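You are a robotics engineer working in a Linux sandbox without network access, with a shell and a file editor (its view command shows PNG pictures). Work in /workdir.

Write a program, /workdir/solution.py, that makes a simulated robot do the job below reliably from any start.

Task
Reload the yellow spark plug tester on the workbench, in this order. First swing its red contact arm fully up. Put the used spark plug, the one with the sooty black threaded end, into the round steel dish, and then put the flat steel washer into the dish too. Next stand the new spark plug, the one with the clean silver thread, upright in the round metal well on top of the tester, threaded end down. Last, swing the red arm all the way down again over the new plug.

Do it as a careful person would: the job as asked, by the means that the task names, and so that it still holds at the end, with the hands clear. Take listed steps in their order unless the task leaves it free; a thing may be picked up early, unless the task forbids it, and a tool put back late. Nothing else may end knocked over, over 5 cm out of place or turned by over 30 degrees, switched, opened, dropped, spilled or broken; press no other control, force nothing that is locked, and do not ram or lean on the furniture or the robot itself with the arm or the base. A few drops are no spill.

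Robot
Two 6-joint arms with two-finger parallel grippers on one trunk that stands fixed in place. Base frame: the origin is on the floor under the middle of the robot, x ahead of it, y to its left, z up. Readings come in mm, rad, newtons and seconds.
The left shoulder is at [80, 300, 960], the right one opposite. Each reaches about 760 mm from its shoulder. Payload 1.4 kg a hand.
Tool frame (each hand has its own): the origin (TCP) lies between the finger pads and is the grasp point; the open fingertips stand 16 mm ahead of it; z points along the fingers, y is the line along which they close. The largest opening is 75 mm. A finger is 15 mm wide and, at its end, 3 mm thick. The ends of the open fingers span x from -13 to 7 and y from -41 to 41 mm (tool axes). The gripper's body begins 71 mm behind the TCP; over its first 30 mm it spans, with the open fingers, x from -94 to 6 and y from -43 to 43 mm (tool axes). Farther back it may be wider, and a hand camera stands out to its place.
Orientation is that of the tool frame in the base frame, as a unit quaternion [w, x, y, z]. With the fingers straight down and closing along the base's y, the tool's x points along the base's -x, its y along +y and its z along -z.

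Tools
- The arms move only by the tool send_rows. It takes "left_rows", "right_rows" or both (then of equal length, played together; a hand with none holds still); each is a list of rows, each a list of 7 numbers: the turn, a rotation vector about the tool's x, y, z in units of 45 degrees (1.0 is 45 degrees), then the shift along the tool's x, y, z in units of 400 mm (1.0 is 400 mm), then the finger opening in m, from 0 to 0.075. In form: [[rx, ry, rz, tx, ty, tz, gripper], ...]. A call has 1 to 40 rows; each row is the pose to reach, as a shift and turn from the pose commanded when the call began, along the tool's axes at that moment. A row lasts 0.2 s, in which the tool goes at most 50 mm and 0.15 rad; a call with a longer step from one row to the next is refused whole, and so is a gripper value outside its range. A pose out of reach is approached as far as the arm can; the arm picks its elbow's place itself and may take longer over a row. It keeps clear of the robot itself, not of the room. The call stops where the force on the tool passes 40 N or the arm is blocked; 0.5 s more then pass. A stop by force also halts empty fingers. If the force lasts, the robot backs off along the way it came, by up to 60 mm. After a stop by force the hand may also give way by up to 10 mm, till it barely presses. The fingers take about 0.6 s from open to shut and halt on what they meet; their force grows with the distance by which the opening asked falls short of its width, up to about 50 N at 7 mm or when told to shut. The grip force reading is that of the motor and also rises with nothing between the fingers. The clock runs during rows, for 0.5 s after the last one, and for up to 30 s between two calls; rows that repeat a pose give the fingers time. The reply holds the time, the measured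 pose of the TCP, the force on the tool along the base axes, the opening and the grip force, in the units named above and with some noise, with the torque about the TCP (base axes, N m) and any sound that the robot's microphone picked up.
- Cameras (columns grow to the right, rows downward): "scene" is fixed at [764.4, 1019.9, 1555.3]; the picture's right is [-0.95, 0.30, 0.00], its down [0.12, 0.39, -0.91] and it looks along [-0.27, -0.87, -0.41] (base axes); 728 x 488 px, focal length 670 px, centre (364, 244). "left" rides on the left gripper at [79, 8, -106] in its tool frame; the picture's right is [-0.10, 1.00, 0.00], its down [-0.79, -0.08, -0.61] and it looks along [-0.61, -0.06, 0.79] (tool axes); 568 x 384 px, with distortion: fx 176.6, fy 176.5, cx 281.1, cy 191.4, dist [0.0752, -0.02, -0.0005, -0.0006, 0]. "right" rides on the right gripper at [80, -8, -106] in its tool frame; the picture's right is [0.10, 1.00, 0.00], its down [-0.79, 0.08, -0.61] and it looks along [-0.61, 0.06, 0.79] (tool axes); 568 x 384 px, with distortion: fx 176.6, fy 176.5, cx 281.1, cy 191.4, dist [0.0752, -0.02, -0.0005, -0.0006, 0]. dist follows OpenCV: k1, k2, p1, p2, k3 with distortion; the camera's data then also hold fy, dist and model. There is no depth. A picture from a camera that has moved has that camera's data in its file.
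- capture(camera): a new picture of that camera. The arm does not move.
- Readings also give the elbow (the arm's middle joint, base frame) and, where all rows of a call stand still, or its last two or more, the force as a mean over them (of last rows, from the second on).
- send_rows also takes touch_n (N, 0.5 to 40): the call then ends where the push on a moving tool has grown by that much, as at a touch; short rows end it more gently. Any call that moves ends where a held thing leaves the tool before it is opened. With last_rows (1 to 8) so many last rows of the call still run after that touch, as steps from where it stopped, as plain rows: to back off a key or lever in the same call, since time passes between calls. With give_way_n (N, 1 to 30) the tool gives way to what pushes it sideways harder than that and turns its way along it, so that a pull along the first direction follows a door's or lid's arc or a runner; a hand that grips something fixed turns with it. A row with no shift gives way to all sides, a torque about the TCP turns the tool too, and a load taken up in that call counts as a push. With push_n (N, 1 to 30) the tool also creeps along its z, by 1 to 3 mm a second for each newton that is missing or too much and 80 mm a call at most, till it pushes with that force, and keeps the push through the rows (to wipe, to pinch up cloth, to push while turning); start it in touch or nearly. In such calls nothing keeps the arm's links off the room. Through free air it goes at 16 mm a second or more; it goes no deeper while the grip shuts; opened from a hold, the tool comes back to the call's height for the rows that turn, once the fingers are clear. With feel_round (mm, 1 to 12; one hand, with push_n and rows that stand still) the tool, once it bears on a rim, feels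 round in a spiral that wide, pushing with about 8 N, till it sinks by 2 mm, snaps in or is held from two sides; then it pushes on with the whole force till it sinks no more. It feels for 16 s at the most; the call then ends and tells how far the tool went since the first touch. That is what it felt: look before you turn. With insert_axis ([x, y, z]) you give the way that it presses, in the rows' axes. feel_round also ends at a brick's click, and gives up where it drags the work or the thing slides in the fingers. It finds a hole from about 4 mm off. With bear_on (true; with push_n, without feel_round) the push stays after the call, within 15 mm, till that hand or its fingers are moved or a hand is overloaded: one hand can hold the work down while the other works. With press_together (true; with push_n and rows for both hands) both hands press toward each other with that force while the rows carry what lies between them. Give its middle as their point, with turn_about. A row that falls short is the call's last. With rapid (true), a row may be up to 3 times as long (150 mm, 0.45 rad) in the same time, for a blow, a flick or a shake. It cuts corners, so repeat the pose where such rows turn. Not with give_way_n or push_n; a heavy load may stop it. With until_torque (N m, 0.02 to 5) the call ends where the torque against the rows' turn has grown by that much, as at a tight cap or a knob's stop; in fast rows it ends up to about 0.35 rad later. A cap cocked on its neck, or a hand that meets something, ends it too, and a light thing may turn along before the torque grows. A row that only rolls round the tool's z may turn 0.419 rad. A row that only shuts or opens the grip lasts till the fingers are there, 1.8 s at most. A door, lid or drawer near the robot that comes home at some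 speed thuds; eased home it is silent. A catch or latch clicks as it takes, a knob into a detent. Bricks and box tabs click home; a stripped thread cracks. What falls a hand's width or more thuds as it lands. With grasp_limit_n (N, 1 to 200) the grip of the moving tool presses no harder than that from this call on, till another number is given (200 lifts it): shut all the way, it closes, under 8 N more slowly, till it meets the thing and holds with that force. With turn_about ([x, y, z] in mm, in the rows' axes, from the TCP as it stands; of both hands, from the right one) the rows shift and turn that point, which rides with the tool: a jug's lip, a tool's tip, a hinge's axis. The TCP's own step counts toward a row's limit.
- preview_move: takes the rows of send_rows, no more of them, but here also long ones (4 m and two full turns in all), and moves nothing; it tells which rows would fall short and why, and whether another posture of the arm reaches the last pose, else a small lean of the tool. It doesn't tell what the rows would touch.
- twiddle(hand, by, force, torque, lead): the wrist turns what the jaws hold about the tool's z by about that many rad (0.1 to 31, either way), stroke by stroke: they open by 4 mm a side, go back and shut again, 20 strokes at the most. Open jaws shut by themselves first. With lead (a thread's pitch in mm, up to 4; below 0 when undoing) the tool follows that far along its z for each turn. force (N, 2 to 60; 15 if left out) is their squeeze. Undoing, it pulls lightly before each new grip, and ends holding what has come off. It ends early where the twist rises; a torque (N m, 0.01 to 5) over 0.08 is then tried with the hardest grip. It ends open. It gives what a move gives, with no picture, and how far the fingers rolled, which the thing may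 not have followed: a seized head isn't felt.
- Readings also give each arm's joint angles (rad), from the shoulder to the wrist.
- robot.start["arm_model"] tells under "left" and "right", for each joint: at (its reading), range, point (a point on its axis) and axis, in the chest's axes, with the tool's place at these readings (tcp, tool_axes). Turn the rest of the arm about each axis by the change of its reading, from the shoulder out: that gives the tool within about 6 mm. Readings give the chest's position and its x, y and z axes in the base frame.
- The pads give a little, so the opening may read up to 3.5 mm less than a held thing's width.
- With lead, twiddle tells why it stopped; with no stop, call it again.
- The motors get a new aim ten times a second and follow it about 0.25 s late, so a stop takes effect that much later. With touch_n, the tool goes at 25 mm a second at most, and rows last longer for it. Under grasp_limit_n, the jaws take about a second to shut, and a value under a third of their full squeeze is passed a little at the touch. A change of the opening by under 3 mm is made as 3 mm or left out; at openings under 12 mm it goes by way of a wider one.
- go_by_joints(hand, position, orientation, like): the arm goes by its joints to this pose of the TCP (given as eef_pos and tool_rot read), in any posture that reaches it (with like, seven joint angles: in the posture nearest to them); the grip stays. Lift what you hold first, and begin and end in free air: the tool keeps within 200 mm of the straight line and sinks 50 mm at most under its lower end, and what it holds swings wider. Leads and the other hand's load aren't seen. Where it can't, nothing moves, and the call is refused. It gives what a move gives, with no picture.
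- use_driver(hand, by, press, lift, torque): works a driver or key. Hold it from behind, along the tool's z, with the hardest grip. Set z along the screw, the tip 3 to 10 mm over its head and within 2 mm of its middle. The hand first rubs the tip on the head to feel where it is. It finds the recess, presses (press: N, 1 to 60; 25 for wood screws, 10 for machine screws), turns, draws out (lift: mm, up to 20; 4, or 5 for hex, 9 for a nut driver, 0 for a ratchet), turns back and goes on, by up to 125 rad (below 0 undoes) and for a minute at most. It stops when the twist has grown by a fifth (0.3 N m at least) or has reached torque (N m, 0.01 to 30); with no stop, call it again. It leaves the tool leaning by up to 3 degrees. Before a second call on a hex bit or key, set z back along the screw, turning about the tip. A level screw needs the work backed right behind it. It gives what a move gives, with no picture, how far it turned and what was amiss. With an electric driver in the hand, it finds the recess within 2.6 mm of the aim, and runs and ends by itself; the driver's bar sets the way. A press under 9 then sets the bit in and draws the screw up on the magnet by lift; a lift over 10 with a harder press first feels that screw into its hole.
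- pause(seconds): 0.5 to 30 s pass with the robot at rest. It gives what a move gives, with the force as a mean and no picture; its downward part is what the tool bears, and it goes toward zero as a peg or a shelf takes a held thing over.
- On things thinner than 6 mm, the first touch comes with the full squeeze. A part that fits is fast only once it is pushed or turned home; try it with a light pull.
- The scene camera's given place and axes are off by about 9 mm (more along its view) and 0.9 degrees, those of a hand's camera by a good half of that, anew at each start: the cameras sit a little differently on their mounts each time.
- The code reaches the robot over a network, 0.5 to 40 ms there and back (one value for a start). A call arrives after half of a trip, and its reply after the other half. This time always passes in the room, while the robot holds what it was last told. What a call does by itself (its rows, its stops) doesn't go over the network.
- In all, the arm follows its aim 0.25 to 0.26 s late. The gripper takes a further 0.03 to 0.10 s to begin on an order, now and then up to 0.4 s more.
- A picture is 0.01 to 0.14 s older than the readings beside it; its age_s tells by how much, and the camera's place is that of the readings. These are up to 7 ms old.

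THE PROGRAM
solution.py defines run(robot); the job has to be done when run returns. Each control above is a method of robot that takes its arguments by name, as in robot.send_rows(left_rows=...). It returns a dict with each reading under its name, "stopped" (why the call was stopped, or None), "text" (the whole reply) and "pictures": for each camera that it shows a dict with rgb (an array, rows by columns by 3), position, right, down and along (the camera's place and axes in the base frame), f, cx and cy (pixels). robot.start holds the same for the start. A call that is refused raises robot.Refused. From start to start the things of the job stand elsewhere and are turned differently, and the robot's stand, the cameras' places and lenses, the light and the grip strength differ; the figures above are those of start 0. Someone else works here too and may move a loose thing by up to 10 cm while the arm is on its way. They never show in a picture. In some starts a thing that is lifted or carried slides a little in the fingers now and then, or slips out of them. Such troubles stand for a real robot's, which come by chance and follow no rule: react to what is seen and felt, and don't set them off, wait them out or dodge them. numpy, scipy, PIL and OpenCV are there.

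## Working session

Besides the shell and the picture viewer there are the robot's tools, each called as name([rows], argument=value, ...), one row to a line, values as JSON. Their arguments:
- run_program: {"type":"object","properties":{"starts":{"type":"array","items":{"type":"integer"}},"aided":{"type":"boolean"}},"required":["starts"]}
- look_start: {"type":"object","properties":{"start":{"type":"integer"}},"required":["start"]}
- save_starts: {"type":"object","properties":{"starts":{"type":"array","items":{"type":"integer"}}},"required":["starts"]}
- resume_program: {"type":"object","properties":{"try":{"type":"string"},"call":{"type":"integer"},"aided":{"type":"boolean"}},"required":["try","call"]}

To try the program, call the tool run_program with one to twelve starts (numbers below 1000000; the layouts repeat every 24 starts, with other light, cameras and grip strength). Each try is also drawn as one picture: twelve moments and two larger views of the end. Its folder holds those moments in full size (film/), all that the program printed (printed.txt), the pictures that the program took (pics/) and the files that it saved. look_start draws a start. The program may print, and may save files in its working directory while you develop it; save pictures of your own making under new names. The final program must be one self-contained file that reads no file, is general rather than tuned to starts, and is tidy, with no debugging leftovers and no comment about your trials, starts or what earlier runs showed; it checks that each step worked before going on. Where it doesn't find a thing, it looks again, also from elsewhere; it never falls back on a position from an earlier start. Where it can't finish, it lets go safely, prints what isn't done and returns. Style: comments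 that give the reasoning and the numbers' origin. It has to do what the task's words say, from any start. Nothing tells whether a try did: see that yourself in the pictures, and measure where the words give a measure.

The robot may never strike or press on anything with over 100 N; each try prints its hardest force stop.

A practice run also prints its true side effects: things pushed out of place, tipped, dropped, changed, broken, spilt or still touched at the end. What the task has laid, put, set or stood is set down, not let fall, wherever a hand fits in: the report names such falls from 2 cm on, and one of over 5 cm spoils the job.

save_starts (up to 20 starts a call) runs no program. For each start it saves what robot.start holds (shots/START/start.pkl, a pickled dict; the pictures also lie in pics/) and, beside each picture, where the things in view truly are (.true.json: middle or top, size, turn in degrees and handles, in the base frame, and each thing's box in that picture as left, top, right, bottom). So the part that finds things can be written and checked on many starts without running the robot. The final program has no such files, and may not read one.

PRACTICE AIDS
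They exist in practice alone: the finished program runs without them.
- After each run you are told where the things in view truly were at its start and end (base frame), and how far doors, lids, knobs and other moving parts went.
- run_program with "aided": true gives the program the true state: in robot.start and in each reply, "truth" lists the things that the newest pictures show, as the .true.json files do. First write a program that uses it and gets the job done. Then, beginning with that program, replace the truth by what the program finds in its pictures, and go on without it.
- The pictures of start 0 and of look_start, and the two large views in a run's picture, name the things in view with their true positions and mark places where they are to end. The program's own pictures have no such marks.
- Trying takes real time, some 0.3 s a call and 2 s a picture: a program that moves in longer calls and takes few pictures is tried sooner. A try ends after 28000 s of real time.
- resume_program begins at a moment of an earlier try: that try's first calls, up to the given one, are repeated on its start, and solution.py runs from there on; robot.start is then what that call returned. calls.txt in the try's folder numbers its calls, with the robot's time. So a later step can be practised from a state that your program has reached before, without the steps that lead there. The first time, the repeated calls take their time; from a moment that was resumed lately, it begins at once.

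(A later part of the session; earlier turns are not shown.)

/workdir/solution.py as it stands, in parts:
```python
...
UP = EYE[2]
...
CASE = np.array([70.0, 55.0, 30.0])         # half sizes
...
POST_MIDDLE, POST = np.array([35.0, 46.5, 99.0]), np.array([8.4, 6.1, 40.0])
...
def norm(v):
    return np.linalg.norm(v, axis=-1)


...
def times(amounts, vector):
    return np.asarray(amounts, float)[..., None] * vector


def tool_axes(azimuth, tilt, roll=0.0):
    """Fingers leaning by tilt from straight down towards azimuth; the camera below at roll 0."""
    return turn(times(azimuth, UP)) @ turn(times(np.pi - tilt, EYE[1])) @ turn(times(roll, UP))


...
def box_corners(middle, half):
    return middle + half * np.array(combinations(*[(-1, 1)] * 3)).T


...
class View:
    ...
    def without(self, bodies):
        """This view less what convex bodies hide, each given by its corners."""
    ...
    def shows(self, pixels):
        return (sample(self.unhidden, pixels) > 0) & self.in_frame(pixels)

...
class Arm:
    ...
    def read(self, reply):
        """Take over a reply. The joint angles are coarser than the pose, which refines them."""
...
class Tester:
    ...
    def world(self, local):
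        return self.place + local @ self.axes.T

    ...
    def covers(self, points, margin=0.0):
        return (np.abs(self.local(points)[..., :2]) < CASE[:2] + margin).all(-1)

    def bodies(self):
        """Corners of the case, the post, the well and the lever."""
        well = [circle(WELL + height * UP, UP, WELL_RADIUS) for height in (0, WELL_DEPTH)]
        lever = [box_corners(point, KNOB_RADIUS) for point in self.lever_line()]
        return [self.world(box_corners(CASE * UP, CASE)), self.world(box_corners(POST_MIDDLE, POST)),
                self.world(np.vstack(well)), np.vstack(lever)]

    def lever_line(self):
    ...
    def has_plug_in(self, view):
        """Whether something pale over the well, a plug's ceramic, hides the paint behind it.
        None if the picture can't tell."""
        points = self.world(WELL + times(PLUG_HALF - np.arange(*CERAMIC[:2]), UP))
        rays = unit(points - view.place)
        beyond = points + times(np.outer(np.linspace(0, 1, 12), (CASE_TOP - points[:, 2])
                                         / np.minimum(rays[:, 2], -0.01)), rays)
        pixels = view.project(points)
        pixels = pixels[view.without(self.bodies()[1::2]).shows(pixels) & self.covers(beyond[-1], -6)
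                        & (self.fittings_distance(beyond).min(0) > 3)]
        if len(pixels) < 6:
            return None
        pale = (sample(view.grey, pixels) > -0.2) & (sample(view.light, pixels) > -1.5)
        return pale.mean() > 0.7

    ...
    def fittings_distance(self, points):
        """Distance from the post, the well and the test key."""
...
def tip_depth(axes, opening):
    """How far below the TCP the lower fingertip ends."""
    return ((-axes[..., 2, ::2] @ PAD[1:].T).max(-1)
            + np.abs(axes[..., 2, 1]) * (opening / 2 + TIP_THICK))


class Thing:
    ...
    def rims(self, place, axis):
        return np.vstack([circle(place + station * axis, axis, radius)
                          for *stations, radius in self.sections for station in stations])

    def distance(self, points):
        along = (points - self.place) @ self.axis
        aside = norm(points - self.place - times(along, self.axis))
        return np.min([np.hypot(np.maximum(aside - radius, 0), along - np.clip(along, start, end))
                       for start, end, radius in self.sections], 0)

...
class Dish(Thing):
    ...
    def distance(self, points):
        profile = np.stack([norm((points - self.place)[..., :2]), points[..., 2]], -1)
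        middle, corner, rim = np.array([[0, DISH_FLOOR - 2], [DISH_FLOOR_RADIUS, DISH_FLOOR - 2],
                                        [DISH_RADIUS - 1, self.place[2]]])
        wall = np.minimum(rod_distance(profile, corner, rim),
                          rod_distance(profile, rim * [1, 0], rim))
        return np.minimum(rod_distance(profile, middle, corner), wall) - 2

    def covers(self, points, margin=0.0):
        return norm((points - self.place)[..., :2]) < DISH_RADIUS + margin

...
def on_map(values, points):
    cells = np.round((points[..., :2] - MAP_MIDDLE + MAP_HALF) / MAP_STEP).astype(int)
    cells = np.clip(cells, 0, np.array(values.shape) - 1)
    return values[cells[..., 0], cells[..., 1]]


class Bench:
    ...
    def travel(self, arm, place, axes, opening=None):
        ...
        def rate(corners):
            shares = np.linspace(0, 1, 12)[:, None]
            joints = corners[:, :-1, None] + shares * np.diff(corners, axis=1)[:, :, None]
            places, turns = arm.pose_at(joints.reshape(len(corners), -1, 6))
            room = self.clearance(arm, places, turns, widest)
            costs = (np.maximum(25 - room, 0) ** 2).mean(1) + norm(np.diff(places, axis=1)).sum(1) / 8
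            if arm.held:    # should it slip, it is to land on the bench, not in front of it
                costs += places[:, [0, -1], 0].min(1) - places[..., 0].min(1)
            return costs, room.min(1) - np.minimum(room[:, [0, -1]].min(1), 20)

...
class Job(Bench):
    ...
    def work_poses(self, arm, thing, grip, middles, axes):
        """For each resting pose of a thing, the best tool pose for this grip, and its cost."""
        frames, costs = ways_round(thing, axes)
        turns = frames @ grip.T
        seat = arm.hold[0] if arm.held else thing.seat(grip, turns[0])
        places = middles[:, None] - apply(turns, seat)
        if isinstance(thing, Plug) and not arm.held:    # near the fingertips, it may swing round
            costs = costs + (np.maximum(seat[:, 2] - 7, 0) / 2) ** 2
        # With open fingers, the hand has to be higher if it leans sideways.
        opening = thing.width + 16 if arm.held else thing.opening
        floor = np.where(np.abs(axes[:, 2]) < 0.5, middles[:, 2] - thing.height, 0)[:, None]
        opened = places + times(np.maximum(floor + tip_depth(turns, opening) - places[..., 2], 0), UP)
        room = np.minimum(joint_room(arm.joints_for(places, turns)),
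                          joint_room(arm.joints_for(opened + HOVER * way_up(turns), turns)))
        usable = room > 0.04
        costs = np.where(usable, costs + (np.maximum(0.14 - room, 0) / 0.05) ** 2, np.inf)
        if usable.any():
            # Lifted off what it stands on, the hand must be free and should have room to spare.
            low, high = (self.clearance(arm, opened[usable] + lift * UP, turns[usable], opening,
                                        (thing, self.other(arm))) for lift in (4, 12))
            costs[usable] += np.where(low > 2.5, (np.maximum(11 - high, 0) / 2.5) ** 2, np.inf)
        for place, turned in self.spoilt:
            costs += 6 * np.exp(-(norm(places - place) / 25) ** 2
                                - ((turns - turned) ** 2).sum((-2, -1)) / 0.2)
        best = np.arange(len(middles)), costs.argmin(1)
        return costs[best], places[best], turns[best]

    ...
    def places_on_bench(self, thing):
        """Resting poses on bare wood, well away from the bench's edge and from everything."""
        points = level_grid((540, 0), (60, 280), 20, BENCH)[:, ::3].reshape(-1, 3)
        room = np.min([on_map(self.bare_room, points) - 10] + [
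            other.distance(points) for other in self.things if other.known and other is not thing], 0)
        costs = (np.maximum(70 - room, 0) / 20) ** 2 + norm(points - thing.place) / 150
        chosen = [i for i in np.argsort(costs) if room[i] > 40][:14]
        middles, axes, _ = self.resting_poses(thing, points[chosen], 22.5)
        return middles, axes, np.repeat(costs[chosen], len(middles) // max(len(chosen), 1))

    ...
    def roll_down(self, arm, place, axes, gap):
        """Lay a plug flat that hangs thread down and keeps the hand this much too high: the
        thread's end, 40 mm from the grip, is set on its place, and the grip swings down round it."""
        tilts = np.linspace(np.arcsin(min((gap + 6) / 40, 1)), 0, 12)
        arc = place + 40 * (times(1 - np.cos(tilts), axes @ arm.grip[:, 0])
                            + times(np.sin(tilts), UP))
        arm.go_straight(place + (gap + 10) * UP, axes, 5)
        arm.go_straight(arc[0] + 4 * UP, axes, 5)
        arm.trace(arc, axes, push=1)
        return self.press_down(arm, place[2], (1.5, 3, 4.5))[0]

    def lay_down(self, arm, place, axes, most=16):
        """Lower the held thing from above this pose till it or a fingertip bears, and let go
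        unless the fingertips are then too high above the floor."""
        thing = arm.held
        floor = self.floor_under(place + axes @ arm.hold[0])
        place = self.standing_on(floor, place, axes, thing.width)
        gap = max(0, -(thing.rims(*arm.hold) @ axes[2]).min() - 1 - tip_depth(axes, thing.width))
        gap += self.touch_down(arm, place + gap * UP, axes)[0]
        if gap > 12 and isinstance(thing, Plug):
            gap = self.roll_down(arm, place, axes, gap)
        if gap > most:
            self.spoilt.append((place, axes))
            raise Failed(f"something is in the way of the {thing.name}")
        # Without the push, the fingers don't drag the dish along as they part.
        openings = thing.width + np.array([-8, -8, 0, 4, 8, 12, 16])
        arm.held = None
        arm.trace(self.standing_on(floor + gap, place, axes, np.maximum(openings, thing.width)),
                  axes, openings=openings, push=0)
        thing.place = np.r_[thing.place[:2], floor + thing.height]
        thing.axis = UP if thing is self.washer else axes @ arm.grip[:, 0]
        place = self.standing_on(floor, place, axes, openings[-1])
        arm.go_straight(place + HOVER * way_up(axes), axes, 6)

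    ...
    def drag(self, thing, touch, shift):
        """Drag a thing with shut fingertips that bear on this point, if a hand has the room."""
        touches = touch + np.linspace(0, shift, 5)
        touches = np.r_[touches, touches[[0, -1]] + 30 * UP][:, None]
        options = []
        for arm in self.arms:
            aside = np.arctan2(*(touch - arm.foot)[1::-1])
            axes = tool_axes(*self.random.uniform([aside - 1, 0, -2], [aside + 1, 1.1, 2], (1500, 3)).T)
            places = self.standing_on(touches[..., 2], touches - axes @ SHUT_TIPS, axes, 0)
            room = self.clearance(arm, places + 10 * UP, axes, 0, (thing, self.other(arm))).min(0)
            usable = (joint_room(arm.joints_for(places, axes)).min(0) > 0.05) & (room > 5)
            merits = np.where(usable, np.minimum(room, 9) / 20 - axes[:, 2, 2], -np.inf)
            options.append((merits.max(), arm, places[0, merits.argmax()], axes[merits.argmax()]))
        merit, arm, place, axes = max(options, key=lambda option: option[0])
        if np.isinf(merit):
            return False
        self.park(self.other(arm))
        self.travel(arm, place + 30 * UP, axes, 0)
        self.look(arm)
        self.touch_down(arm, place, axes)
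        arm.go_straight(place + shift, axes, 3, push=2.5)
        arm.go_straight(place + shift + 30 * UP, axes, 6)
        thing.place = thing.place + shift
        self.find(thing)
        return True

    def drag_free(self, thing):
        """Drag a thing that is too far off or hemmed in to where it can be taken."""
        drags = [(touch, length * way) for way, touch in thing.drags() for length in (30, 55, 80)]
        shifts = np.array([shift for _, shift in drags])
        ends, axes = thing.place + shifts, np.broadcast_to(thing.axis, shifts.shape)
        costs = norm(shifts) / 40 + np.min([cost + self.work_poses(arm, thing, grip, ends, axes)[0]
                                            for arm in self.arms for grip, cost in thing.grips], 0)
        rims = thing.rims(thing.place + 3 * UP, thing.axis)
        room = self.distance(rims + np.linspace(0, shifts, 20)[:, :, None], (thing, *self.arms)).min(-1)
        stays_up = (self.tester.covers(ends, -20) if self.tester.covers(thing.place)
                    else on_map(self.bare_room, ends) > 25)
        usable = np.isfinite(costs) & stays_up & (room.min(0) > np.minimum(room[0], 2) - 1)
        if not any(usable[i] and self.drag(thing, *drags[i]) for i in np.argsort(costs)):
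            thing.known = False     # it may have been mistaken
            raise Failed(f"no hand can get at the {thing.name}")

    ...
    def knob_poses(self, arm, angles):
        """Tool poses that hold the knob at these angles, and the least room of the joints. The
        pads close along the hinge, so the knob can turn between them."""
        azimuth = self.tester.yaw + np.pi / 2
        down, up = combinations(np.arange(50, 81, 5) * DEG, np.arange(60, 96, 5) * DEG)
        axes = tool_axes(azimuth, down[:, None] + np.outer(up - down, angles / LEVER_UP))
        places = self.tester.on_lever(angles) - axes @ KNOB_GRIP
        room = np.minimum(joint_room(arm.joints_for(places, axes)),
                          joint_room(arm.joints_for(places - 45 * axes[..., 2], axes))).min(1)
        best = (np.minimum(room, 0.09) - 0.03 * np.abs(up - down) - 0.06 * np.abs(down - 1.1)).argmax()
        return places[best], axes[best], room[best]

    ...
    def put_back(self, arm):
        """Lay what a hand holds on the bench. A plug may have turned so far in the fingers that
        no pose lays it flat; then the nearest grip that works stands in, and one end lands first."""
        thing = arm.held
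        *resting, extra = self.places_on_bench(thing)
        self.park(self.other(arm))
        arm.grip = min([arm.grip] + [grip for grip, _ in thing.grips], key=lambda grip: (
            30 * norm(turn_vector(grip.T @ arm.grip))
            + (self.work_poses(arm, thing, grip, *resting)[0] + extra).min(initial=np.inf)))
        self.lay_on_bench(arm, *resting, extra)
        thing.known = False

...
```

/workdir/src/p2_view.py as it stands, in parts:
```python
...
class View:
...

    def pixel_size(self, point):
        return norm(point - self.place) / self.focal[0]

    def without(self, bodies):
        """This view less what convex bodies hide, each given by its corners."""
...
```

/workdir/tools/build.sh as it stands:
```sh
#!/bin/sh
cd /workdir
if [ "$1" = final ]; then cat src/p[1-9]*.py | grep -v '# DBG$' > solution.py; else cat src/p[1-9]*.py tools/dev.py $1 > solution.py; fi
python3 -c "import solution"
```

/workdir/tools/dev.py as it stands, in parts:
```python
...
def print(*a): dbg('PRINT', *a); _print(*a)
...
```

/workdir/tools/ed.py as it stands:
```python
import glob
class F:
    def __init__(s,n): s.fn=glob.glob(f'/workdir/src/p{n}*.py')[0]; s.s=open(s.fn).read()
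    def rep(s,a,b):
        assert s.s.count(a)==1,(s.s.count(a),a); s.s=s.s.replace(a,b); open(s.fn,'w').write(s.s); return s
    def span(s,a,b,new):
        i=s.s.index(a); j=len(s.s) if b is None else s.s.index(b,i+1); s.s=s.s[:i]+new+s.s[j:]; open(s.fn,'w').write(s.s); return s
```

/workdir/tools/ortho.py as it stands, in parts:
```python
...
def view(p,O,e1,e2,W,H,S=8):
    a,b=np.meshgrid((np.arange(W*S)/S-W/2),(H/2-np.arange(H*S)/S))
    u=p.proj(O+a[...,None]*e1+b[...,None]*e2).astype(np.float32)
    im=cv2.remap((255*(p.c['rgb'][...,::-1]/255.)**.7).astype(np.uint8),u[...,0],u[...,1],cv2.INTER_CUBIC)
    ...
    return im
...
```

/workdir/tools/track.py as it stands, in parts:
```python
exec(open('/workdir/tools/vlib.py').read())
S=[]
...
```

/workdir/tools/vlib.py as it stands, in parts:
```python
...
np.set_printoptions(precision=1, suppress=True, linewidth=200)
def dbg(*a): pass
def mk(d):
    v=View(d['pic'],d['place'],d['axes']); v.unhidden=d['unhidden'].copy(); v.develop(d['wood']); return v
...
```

```bash
cd /workdir && cat > /tmp/e.py <<'E'
exec(open('/workdir/tools/ed.py').read())
f=F(4)
f.rep("""        return [self.world(box_corners(CASE * UP, CASE)), self.world(box_corners(POST_MIDDLE, POST)),
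                self.world(np.vstack(well)), np.vstack(lever)]
""","""        fixed = box_corners(CASE * UP, CASE), box_corners(POST_MIDDLE, POST), np.vstack(well)
        return [self.world(corners) for corners in fixed] + [np.vstack(lever)]
""")
f.rep("""        pixels = pixels[view.without(self.bodies()[1::2]).shows(pixels) & self.covers(beyond[-1], -6)
                        & (self.fittings_distance(beyond).min(0) > 3)]
""","""        before_paint = self.covers(beyond[-1], -6) & (self.fittings_distance(beyond).min(0) > 3)
        pixels = pixels[before_paint & view.without(self.bodies()[1::2]).shows(pixels)]
""")
F(6).rep("""            costs = (np.maximum(25 - room, 0) ** 2).mean(1) + norm(np.diff(places, axis=1)).sum(1) / 8
""","""            lengths = norm(np.diff(places, axis=1)).sum(1)
            costs = (np.maximum(25 - room, 0) ** 2).mean(1) + lengths / 8
""")
f=F(7)
f.rep("""        opened = places + times(np.maximum(floor + tip_depth(turns, opening) - places[..., 2], 0), UP)
""","""        rise = np.maximum(floor + tip_depth(turns, opening) - places[..., 2], 0)
        opened = places + times(rise, UP)
""")
f.rep("""        room = np.min([on_map(self.bare_room, points) - 10] + [
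            other.distance(points) for other in self.things if other.known and other is not thing], 0)
""","""        room = on_map(self.bare_room, points) - 10
        for other in self.things:
            if other.known and other is not thing:
                room = np.minimum(room, other.distance(points))
""")
f.span('''        """Lay a plug flat that hangs''',"        tilts = np.linspace",'''        """Lay a plug flat that hangs thread down and keeps the hand this much too high. The
        thread's end, 40 mm from the grip, is set on its place; the grip swings down round it."""
''')
f.rep("""            axes = tool_axes(*self.random.uniform([aside - 1, 0, -2], [aside + 1, 1.1, 2], (1500, 3)).T)
""","""            angles = self.random.uniform([aside - 1, 0, -2], [aside + 1, 1.1, 2], (1500, 3))
            axes = tool_axes(*angles.T)
""")
f.rep("""        rims = thing.rims(thing.place + 3 * UP, thing.axis)
        room = self.distance(rims + np.linspace(0, shifts, 20)[:, :, None], (thing, *self.arms)).min(-1)
""","""        swept = thing.rims(thing.place + 3 * UP, thing.axis) + np.linspace(0, shifts[:, None], 20)
        room = self.distance(swept, (thing, *self.arms)).min(-1)
""")
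f.rep("""        best = (np.minimum(room, 0.09) - 0.03 * np.abs(up - down) - 0.06 * np.abs(down - 1.1)).argmax()
""","""        # Given room enough, the hand is to turn little and to stay well above the plugs.
        merits = np.minimum(room, 0.09) - 0.03 * np.abs(up - down) - 0.06 * np.abs(down - 1.1)
        best = merits.argmax()
""")
f.span('''        """Lay what a hand holds on the bench.''',"        thing = arm.held",'''        """Lay what a hand holds on the bench. A plug may have turned so far in the fingers that
        no pose lays it flat; then the nearest grip that works stands in for the true one."""
''')
E
python3 /tmp/e.py; sh tools/build.sh final; awk 'length>100{print FNR": "$0}' solution.py; grep -nE "dbg|LOG|DBG|open\(|imwrite" solution.py; python3 - <<'E'
import ast,re
s=open('/workdir/solution.py').read(); t=ast.parse(s)
names=[n.name for n in ast.walk(t) if isinstance(n,(ast.FunctionDef,ast.ClassDef))]
for n in t.body:
    if isinstance(n,ast.Assign): names+=[x.id for tt in n.targets for x in ast.walk(tt) if isinstance(x,ast.Name)]
print('unused',[n for n in set(names) if len(re.findall(r'\b'+n+r'\b',s))<2])
for f in ast.walk(t):
    if isinstance(f,ast.FunctionDef):
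        st={x.id for x in ast.walk(f) if isinstance(x,ast.Name) and isinstance(x.ctx,ast.Store)}; ld={x.id for x in ast.walk(f) if isinstance(x,ast.Name) and isinstance(x.ctx,ast.Load)}
        u=(st|{a.arg for a in f.args.args})-ld-{'_','self'}
        if u: print(f.name,u)
print([m.start() for m in re.finditer(r'\n\n\n\n',s)], len(s))
E
```

```text
unused ['run', 'pixel_size']
match {'view', 'middles'}
lying_axes {'step'}
drawn {'eye', 'axes'}
seat {'axes'}
places_in_well {'thing'}
[] 104389
```

```bash
cd /workdir && cat > /tmp/e.py <<'E'
exec(open('/workdir/tools/ed.py').read())
F(2).rep("""    def pixel_size(self, point):
        return norm(point - self.place) / self.focal[0]

""","")
F(7).rep("and to stay well above the plugs.","and to come at a slant from above.")
s=open('/workdir/tools/vlib.py').read().replace("def dbg(*a): pass","def dbg(*a): pass\nView.pixel_size=lambda s,p: norm(p-s.place)/s.focal[0]"); open('/workdir/tools/vlib.py','w').write(s)
E
python3 /tmp/e.py; sh tools/build.sh
```

```text
(no output)
```

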